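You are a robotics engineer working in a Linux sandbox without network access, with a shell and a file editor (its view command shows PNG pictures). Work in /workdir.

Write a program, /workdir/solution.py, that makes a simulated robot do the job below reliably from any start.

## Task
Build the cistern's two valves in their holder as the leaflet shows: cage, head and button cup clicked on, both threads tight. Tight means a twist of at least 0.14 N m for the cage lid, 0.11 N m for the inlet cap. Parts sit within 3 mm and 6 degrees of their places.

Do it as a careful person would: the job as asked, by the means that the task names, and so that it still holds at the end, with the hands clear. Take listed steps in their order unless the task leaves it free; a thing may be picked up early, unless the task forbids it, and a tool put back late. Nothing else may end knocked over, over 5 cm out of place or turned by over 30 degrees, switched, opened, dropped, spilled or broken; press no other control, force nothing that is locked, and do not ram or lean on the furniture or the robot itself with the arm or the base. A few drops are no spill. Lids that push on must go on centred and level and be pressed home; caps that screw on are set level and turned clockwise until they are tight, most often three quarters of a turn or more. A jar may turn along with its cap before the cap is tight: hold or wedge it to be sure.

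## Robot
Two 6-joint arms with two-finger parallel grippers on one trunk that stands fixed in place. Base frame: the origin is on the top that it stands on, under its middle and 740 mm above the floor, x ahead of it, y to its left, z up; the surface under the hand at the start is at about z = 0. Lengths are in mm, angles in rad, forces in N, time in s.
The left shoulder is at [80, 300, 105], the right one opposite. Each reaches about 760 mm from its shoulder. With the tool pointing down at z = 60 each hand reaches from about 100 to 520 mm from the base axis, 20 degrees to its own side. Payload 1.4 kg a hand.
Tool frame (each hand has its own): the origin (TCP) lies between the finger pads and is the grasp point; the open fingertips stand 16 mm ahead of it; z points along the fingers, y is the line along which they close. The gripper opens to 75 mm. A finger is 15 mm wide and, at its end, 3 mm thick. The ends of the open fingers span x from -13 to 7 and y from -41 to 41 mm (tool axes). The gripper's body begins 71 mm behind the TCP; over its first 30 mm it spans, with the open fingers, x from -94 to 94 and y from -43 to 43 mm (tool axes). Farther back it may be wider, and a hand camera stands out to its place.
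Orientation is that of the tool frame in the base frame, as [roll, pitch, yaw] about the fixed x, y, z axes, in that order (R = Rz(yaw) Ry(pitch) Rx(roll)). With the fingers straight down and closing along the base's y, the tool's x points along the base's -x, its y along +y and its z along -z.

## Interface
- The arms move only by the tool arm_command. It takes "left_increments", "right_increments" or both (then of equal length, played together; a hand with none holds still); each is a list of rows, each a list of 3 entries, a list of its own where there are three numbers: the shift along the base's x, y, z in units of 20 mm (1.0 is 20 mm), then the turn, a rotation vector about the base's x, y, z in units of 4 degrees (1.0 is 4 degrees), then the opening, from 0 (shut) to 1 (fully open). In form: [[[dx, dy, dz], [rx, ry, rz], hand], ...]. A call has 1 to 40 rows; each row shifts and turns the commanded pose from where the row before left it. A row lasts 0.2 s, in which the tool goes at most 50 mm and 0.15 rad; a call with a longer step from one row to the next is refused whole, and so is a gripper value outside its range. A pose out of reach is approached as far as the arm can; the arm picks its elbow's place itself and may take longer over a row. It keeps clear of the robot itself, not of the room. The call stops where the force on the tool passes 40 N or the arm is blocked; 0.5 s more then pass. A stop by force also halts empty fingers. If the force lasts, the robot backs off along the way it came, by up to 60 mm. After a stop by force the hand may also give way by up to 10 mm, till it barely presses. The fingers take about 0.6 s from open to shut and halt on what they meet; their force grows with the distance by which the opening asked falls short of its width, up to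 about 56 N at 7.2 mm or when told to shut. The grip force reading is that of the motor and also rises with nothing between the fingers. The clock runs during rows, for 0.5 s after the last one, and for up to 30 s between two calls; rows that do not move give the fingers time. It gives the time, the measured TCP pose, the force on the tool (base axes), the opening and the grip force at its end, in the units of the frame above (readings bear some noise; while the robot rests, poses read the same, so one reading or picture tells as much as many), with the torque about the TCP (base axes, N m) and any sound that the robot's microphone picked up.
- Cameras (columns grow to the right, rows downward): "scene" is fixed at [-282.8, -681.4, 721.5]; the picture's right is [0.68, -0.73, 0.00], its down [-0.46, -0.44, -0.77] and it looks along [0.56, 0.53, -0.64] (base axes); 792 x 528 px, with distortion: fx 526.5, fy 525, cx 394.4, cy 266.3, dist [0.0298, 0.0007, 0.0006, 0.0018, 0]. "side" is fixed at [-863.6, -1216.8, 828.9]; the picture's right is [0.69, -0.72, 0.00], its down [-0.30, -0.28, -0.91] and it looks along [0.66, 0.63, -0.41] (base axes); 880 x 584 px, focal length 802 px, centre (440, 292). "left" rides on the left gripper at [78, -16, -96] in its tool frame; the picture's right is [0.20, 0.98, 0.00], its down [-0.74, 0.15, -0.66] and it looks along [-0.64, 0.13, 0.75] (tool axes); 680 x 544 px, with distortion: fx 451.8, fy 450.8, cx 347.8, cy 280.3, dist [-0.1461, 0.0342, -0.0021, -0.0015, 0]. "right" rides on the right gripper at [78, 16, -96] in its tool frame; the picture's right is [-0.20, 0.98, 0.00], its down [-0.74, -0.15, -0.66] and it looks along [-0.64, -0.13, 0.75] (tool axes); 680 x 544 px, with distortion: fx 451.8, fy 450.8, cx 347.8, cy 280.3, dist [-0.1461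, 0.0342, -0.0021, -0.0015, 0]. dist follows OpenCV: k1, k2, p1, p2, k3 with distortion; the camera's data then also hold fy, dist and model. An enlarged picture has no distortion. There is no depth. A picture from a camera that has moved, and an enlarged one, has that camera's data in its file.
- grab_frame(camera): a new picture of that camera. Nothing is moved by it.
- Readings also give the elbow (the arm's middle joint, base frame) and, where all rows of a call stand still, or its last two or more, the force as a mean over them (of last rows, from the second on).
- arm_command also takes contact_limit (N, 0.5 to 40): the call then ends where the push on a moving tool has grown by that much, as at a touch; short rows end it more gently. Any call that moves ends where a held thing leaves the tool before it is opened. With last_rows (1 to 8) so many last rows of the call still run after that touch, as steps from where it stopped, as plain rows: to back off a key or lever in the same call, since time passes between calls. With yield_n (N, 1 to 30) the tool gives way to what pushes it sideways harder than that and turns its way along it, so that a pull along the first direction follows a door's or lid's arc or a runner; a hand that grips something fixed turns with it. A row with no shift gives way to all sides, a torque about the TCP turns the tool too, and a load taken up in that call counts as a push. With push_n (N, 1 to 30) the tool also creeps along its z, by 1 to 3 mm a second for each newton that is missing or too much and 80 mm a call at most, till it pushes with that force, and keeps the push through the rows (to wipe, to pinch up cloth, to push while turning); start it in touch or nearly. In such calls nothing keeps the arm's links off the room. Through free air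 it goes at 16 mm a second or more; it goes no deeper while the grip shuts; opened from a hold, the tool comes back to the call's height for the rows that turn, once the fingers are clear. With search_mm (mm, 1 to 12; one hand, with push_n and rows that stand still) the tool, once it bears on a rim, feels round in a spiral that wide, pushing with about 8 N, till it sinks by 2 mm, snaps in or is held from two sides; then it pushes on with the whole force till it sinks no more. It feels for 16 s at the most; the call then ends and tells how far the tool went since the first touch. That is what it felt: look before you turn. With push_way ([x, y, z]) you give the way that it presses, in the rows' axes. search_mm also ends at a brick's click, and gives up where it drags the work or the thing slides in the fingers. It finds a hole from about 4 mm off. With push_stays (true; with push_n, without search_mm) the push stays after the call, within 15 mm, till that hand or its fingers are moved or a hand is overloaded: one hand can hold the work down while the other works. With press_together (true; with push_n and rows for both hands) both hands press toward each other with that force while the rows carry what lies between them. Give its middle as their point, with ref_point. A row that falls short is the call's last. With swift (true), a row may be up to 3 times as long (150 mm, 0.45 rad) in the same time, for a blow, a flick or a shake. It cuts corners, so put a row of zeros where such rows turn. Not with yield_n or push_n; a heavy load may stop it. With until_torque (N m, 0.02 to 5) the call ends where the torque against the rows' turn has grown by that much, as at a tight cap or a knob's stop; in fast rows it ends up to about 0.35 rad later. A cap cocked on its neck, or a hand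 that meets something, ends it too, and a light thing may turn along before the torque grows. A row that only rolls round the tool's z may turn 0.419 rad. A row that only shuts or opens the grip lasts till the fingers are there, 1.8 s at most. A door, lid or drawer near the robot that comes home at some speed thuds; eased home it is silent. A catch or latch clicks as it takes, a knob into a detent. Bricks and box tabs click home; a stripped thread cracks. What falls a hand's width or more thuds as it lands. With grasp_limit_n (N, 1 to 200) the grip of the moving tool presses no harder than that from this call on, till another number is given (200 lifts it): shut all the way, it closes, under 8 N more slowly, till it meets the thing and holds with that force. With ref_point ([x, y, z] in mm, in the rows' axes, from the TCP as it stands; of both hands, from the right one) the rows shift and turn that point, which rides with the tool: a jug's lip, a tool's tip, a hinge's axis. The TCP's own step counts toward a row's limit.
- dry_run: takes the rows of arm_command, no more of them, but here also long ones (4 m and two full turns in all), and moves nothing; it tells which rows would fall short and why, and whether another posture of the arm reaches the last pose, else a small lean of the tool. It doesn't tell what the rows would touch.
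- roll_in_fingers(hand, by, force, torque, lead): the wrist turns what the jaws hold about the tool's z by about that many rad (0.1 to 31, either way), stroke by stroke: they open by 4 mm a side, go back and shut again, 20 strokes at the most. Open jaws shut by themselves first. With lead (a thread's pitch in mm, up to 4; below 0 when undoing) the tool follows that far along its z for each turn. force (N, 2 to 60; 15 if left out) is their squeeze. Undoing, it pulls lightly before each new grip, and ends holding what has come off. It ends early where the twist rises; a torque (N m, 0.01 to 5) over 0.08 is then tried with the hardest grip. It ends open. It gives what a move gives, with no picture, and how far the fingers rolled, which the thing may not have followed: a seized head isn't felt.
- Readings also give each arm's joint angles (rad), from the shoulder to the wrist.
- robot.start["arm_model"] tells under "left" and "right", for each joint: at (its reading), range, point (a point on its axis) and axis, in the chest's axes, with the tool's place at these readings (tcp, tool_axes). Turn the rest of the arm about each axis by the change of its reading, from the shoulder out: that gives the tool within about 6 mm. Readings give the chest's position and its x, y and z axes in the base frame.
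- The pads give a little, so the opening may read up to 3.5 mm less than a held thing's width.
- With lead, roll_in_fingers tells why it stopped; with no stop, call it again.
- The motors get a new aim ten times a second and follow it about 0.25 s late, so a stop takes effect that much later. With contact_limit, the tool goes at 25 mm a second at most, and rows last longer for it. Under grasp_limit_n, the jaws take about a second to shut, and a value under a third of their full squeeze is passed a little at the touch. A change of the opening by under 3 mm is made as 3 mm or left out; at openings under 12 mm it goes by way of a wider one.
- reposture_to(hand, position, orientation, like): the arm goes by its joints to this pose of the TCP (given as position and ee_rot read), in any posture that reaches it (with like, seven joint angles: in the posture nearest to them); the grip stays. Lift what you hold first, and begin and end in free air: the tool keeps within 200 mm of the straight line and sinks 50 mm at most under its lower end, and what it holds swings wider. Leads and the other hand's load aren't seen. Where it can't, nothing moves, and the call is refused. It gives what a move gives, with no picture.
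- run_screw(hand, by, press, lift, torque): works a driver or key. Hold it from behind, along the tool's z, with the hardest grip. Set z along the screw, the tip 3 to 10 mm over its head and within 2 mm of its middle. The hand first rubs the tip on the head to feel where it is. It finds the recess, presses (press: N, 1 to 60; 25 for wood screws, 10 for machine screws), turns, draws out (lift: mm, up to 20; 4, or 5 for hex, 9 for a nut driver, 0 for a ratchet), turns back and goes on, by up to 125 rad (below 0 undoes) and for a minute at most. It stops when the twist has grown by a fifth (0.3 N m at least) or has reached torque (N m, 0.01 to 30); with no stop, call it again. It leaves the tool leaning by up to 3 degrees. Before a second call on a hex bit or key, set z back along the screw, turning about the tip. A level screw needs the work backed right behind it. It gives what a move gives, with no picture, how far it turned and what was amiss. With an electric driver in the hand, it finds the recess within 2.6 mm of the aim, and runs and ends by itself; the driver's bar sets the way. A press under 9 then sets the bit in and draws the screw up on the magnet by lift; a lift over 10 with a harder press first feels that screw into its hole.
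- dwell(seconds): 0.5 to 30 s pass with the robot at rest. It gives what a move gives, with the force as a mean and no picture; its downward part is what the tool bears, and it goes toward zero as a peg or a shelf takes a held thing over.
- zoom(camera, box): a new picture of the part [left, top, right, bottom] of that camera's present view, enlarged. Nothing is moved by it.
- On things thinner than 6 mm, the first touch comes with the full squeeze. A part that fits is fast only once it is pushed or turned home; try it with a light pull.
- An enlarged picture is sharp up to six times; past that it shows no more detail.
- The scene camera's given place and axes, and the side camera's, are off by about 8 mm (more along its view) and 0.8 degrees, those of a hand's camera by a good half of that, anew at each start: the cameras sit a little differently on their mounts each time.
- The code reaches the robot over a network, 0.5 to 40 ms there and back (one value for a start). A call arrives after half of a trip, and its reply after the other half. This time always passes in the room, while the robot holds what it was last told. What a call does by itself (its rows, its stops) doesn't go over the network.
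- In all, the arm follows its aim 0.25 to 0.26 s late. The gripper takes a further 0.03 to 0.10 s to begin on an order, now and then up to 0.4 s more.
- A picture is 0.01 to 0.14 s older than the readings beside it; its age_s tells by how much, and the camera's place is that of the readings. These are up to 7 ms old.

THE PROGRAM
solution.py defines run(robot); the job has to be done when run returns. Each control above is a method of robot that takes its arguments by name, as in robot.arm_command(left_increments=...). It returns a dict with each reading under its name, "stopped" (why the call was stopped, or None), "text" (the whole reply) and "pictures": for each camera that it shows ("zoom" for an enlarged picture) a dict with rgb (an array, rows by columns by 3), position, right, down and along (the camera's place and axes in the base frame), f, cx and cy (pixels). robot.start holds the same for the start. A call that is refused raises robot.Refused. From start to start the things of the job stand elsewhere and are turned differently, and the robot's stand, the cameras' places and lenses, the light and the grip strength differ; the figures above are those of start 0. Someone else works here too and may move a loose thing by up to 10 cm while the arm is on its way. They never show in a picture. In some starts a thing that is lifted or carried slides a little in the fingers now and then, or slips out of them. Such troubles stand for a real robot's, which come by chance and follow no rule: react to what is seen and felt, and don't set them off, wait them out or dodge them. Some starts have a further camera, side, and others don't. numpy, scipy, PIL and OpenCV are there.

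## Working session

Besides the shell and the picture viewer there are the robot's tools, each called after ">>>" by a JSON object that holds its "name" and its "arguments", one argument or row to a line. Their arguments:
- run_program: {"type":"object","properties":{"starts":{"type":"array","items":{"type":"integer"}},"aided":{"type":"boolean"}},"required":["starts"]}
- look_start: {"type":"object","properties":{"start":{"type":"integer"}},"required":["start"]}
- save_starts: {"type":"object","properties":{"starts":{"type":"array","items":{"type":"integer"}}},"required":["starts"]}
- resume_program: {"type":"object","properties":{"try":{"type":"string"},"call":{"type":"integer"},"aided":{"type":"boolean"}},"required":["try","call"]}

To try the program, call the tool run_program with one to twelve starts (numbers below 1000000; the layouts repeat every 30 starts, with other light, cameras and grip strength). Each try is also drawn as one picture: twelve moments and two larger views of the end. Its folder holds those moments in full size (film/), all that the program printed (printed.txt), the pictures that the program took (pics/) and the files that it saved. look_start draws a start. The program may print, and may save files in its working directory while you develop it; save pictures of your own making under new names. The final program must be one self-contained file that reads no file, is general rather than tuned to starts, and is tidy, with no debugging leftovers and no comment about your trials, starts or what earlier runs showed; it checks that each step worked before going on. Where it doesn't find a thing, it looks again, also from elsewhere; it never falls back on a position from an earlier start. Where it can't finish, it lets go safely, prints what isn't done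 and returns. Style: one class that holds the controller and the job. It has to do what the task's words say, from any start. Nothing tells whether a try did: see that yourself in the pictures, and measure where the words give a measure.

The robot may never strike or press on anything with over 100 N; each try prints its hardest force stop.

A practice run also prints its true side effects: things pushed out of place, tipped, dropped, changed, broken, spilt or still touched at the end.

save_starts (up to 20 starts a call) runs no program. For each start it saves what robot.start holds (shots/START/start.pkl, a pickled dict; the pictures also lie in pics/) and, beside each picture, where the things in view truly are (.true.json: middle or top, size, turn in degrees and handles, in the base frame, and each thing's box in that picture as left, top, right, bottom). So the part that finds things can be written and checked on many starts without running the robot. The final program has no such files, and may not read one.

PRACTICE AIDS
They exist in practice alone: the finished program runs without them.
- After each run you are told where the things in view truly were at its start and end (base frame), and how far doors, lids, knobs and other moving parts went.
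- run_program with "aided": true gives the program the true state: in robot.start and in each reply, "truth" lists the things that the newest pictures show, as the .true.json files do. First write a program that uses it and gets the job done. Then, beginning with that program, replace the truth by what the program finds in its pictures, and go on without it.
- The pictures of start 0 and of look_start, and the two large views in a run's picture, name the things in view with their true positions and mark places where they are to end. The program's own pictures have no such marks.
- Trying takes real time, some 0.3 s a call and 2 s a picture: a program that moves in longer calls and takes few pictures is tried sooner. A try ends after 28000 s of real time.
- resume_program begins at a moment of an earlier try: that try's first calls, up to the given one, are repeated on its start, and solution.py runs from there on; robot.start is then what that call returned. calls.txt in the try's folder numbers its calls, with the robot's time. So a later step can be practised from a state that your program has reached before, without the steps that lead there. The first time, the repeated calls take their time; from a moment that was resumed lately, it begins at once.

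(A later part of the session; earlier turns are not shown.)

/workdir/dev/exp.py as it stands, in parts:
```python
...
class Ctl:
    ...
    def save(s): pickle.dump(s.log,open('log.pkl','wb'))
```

View /workdir/dev/end063_1.png

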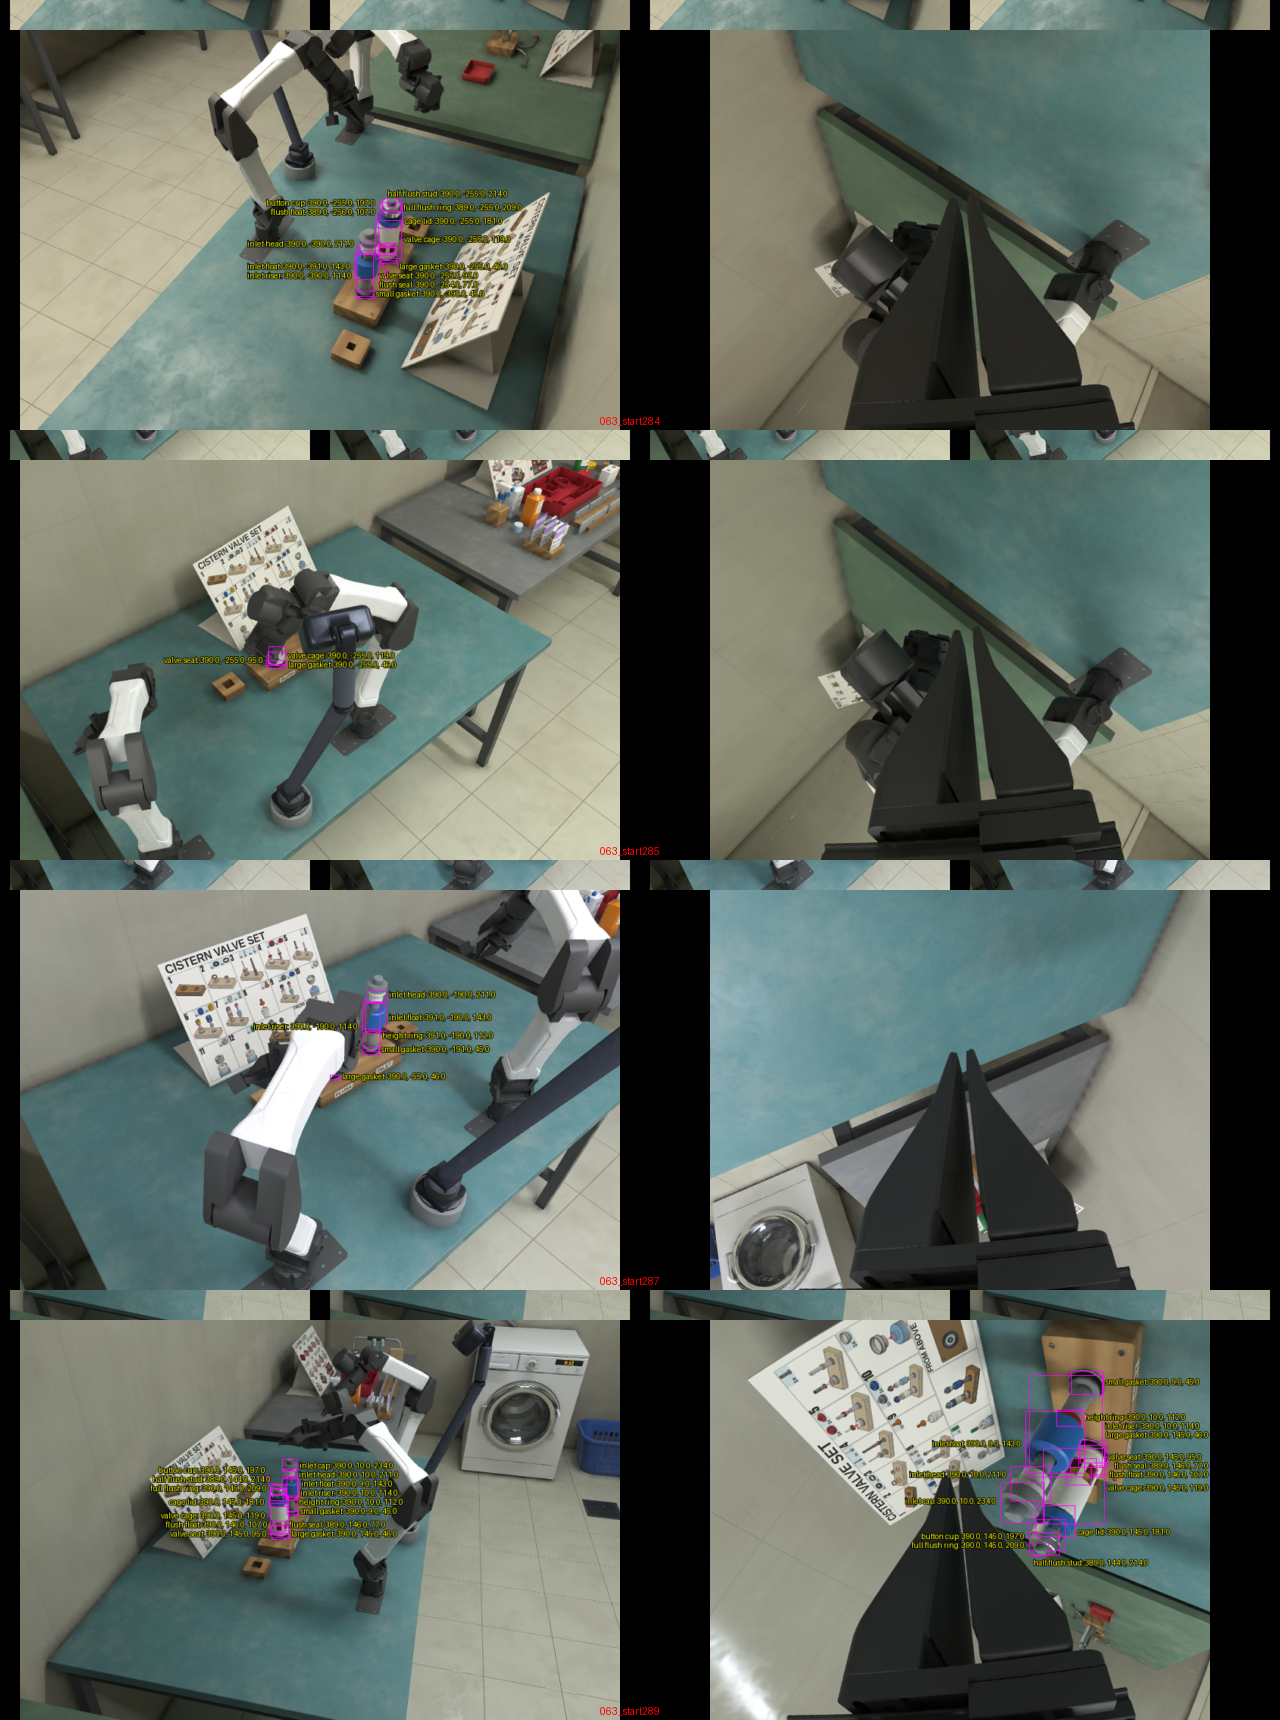

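View /workdir/dev/end063_2.png

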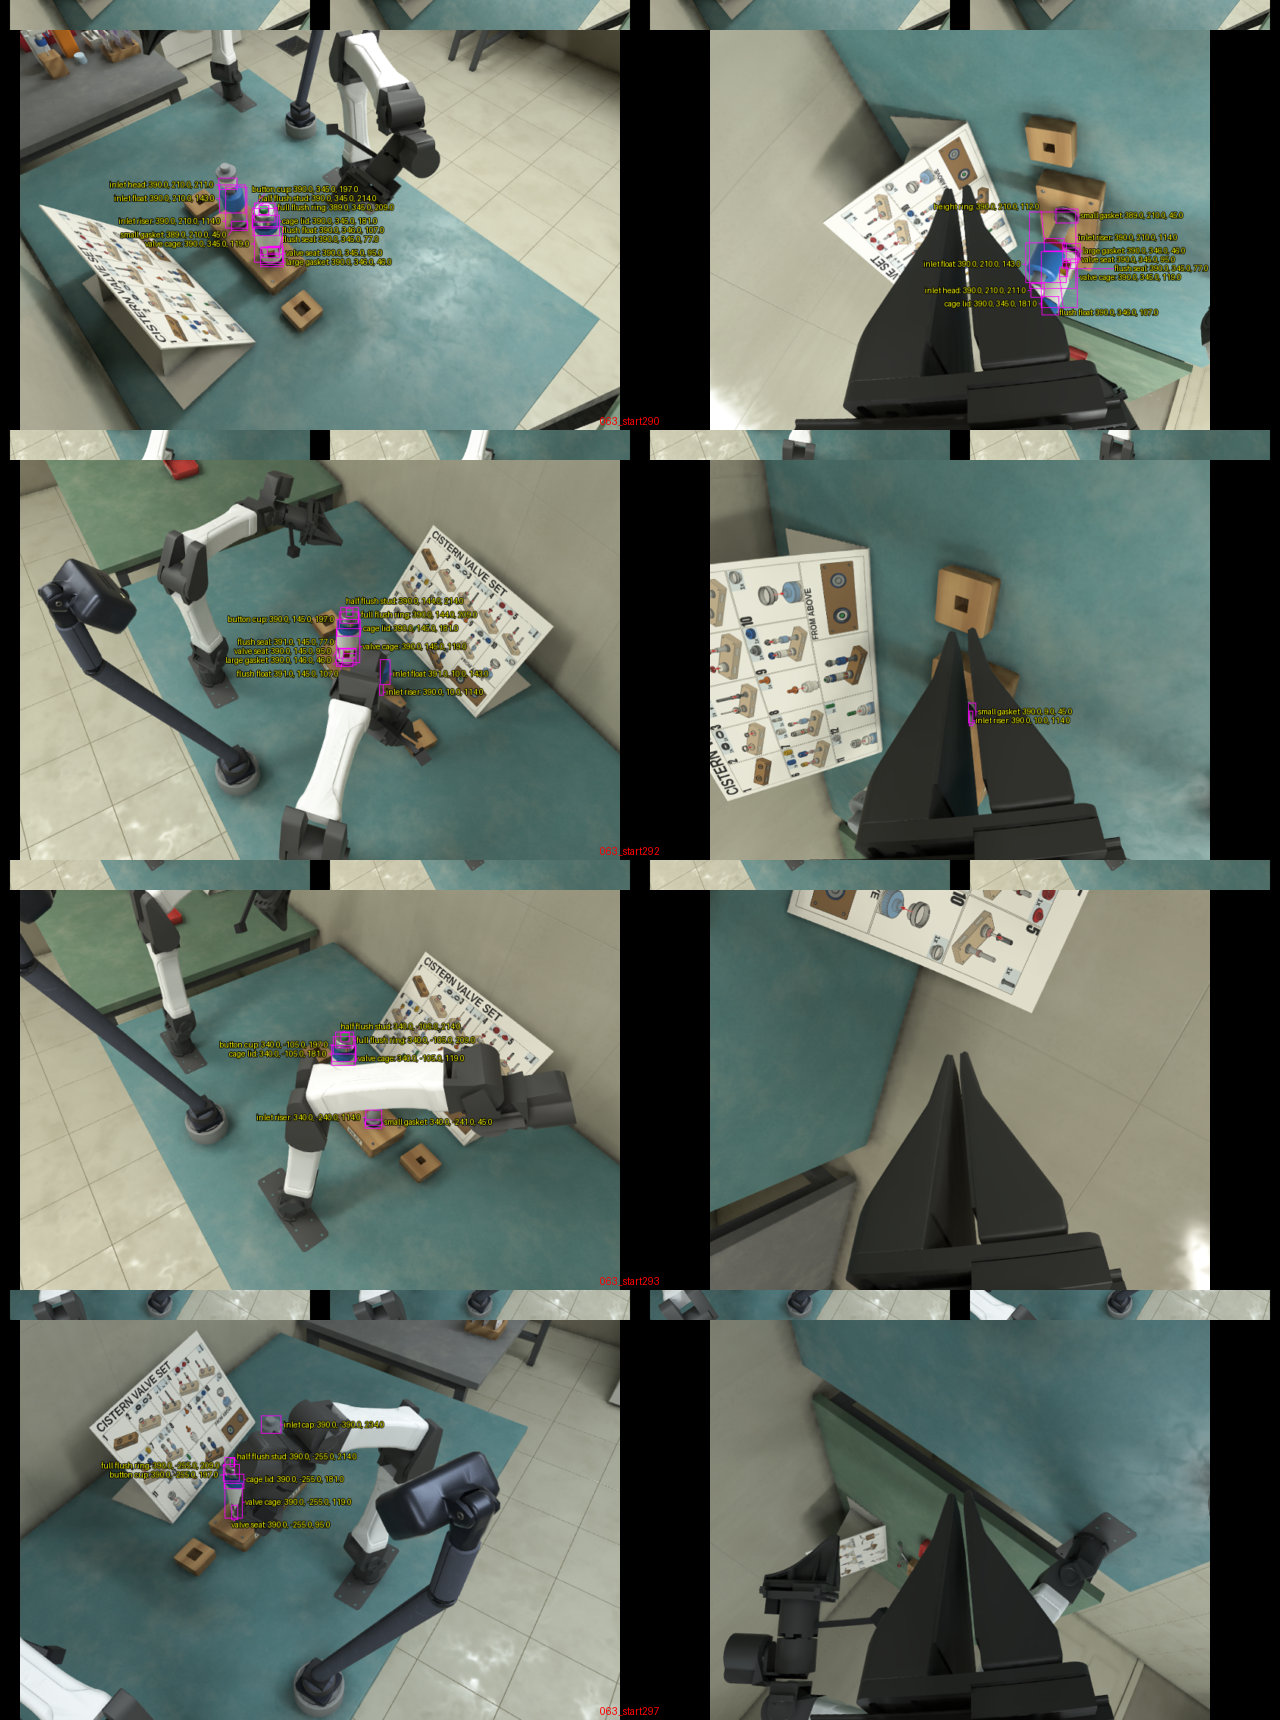

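```bash
cd /workdir; python - <<'E'
from PIL import Image, ImageDraw
import glob,re
ds=sorted(glob.glob('runs/063*'))
W=300
M=Image.new('RGB',(W*6,W*4))
for i,d in enumerate(ds):
    ps=sorted(glob.glob(d+'/pics/*.png'),key=lambda p:int(p.split('/')[-1].split('_')[0]))
    hands=[p for p in ps if 'zoom' not in p]
    zs=[p for p in ps if 'zoom' in p]
    print(d,[p.split('/')[-1] for p in ps[-7:]])
    for j,p in enumerate(zs[-2:]):
        im=Image.open(p).convert('RGB'); im.thumbnail((W,W))
        ImageDraw.Draw(im).text((4,4),d[-3:]+' '+p.split('/')[-1],fill=(255,255,0))
        M.paste(im,(W*((2*i+j)%6),W*((2*i+j)//6)))
M.save('dev/end063_z.png')
E
```

```text
runs/063_start271 ['888_right.png', '889_zoom.png', '890_zoom.png', '893_left.png', '896_right.png', '897_zoom.png', '898_zoom.png']
runs/063_start274 ['1033_right.png', '1034_zoom.png', '1036_zoom.png', '1039_left.png', '1042_right.png', '1043_zoom.png', '1044_zoom.png']
runs/063_start276 ['1043_right.png', '1044_zoom.png', '1045_zoom.png', '1048_left.png', '1051_right.png', '1052_zoom.png', '1053_zoom.png']
runs/063_start281 ['961_right.png', '962_zoom.png', '963_zoom.png', '966_left.png', '969_right.png', '970_zoom.png', '971_zoom.png']
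runs/063_start284 ['963_right.png', '964_zoom.png', '965_zoom.png', '968_left.png', '971_right.png', '972_zoom.png', '973_zoom.png']
runs/063_start285 ['885_right.png', '886_zoom.png', '887_zoom.png', '890_left.png', '893_right.png', '894_zoom.png', '895_zoom.png']
runs/063_start287 ['980_right.png', '981_zoom.png', '982_zoom.png', '986_left.png', '989_right.png', '990_zoom.png', '991_zoom.png']
runs/063_start289 ['859_right.png', '860_zoom.png', '861_zoom.png', '864_left.png', '867_right.png', '868_zoom.png', '869_zoom.png']
runs/063_start290 ['926_right.png', '927_zoom.png', '928_zoom.png', '931_left.png', '935_right.png', '936_zoom.png', '937_zoom.png']
runs/063_start292 ['955_right.png', '956_zoom.png', '957_zoom.png', '960_left.png', '963_right.png', '964_zoom.png', '965_zoom.png']
runs/063_start293 ['947_right.png', '948_zoom.png', '949_zoom.png', '952_left.png', '955_right.png', '956_zoom.png', '957_zoom.png']
runs/063_start297 ['851_right.png', '852_zoom.png', '853_zoom.png', '856_left.png', '859_right.png', '860_zoom.png', '861_zoom.png']
```

View /workdir/dev/end063_z.png

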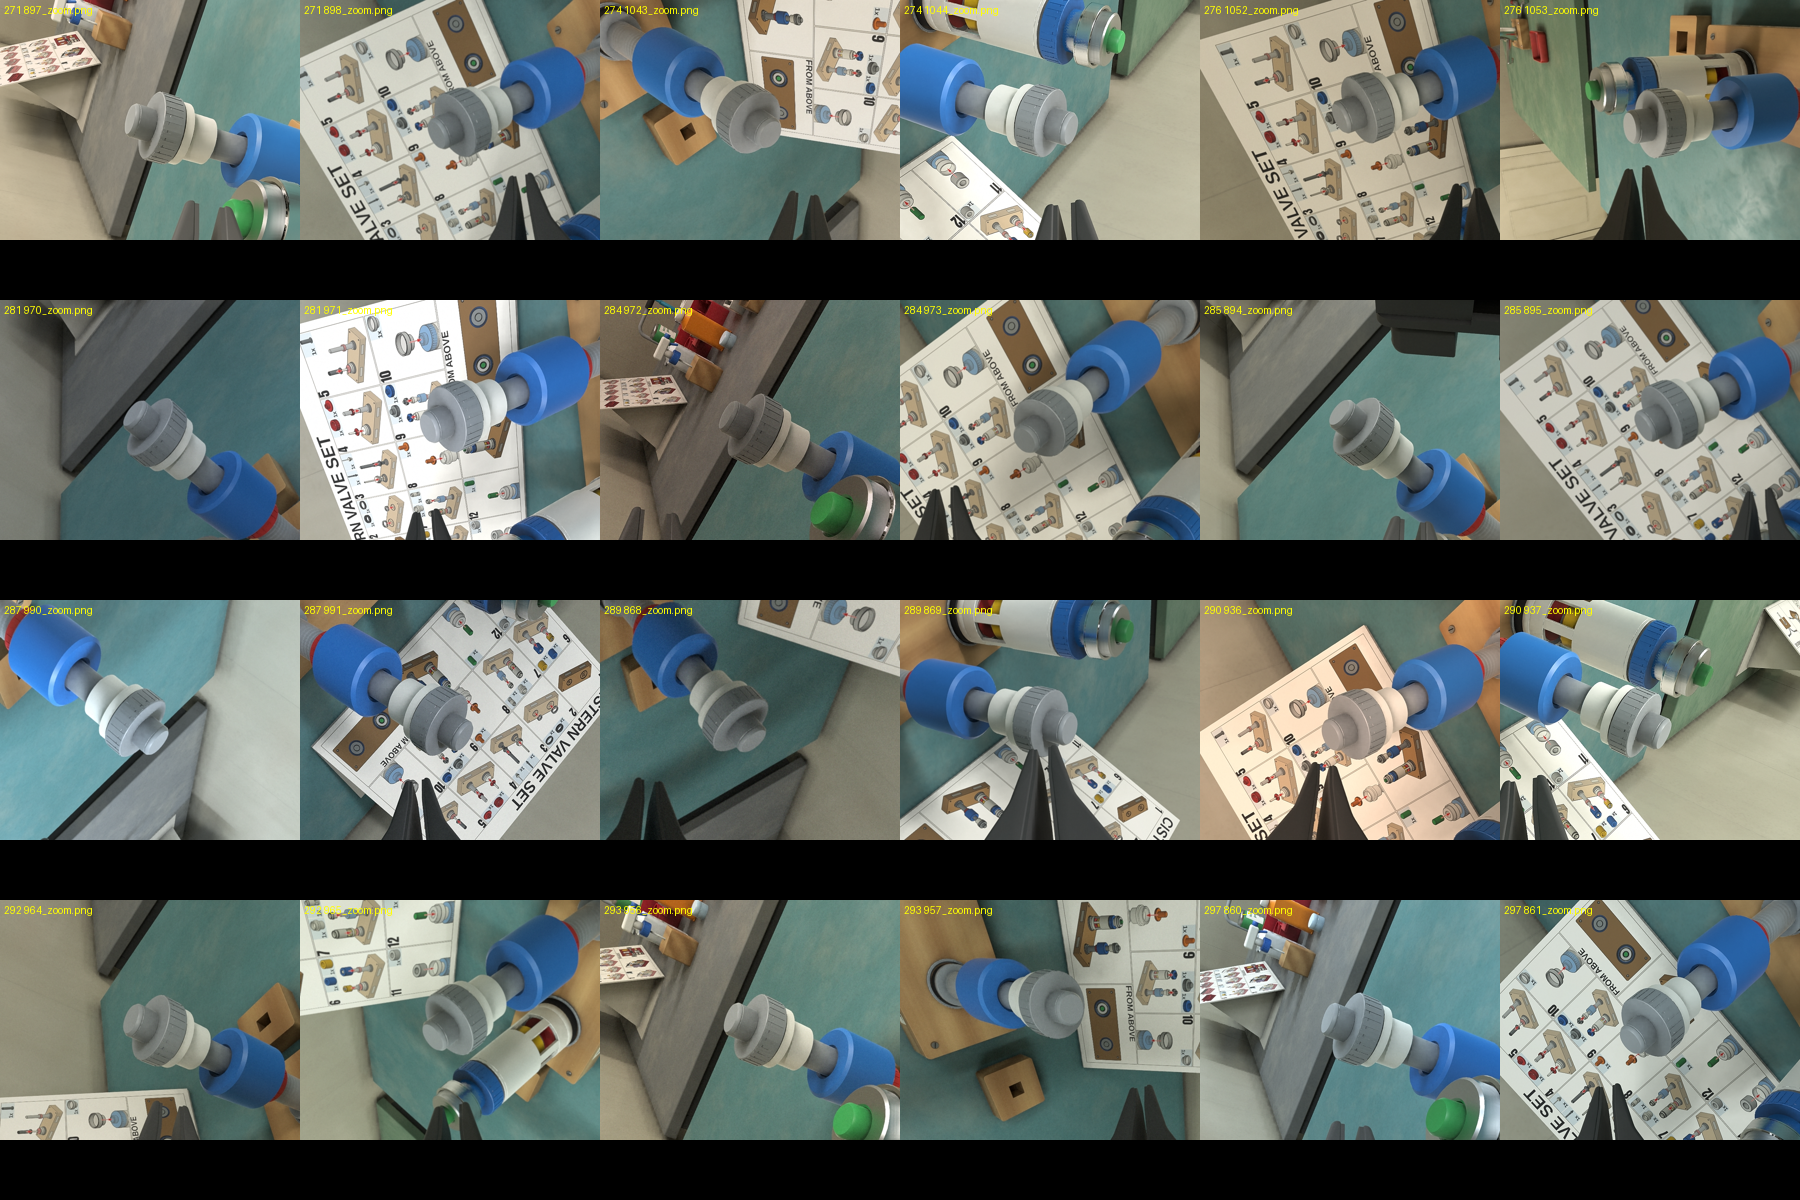

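```bash
cd /workdir; python -m py_compile solution.py && echo compiles; grep -nE '^(class|def|import|from) ' solution.py | head -60; echo ---; grep -nE 'open\(|pickle|np\.load|imread|imwrite|truth|\.save\(|TODO|debug|start [0-9]|run [0-9]{2,}' solution.py; echo ---; cmp solution.py runs/063_start297/solution.py && echo identical
```

```text
compiles
7:import re
8:from contextlib import suppress
9:from functools import lru_cache
10:from itertools import islice, product
11:from types import SimpleNamespace
12:from typing import NamedTuple
14:import cv2
15:import numpy as np
16:from scipy import sparse
17:from scipy.sparse.linalg import spsolve
18:from scipy.spatial.transform import Rotation
44:def sleeve(inner, outer, height, chamfer, lead=1.5):
93:class Step(NamedTuple):
156:def shift(x, y=None, z=None):
164:def turn(axis, angle):
174:def twist(e):
182:def change(a, b):
189:def changed(pose, e):
196:def unspun(pose, like):
202:def heading(pose):
207:def inverse(pose):
211:def apply(pose, points):
218:def adjoint(pose):
226:def norm(v):
230:def unit(v):
234:def wrap(angle, period=2 * np.pi):
238:def leaning(azimuth, tilt):
243:def increments(poses, openings):
251:def other_hand(hand):
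255:def links(hand, q):
265:def forward(hand, q):
269:def joints(hand, pose):
282:def joint_margin(q):
287:def within_range(hand, q):
300:def joint_errors(q, errors):
311:def mount_errors(hand, errors):
318:def true_links(hand, q, errors):
324:def true_pose(hand, q, errors):
328:def bend(hand, q, force, point=(0, 0, 0)):
334:def stretch(hand, q, force):
339:def true_joints(hand, pose, errors):
348:def circle(radius, z, y=0):
354:def line(a, b, trim=0):
361:def rectangle(half_x, half_y, z, y=0, trim=1):
367:def shape(name):
406:def blocks_rays(name, start, end, shrink):
425:def outline(name, eye, every=1):
448:def template(name, azimuth, polar):
461:def resting(name, tilt):
469:def rests(name):
486:def may_lean(name, pose):
494:def hue_tables():
506:def make_view(picture, table):
534:def colour_map(view, colour):
545:def matching(view, name):
550:def project(view, points):
555:def pixels_at(image, uv, outside):
562:def find_edges(view, uv, across, reach, colour=None, rim=None):
582:def edge_slopes(view, points, normals):
591:def finger_corners(opening):
---
---
identical
```

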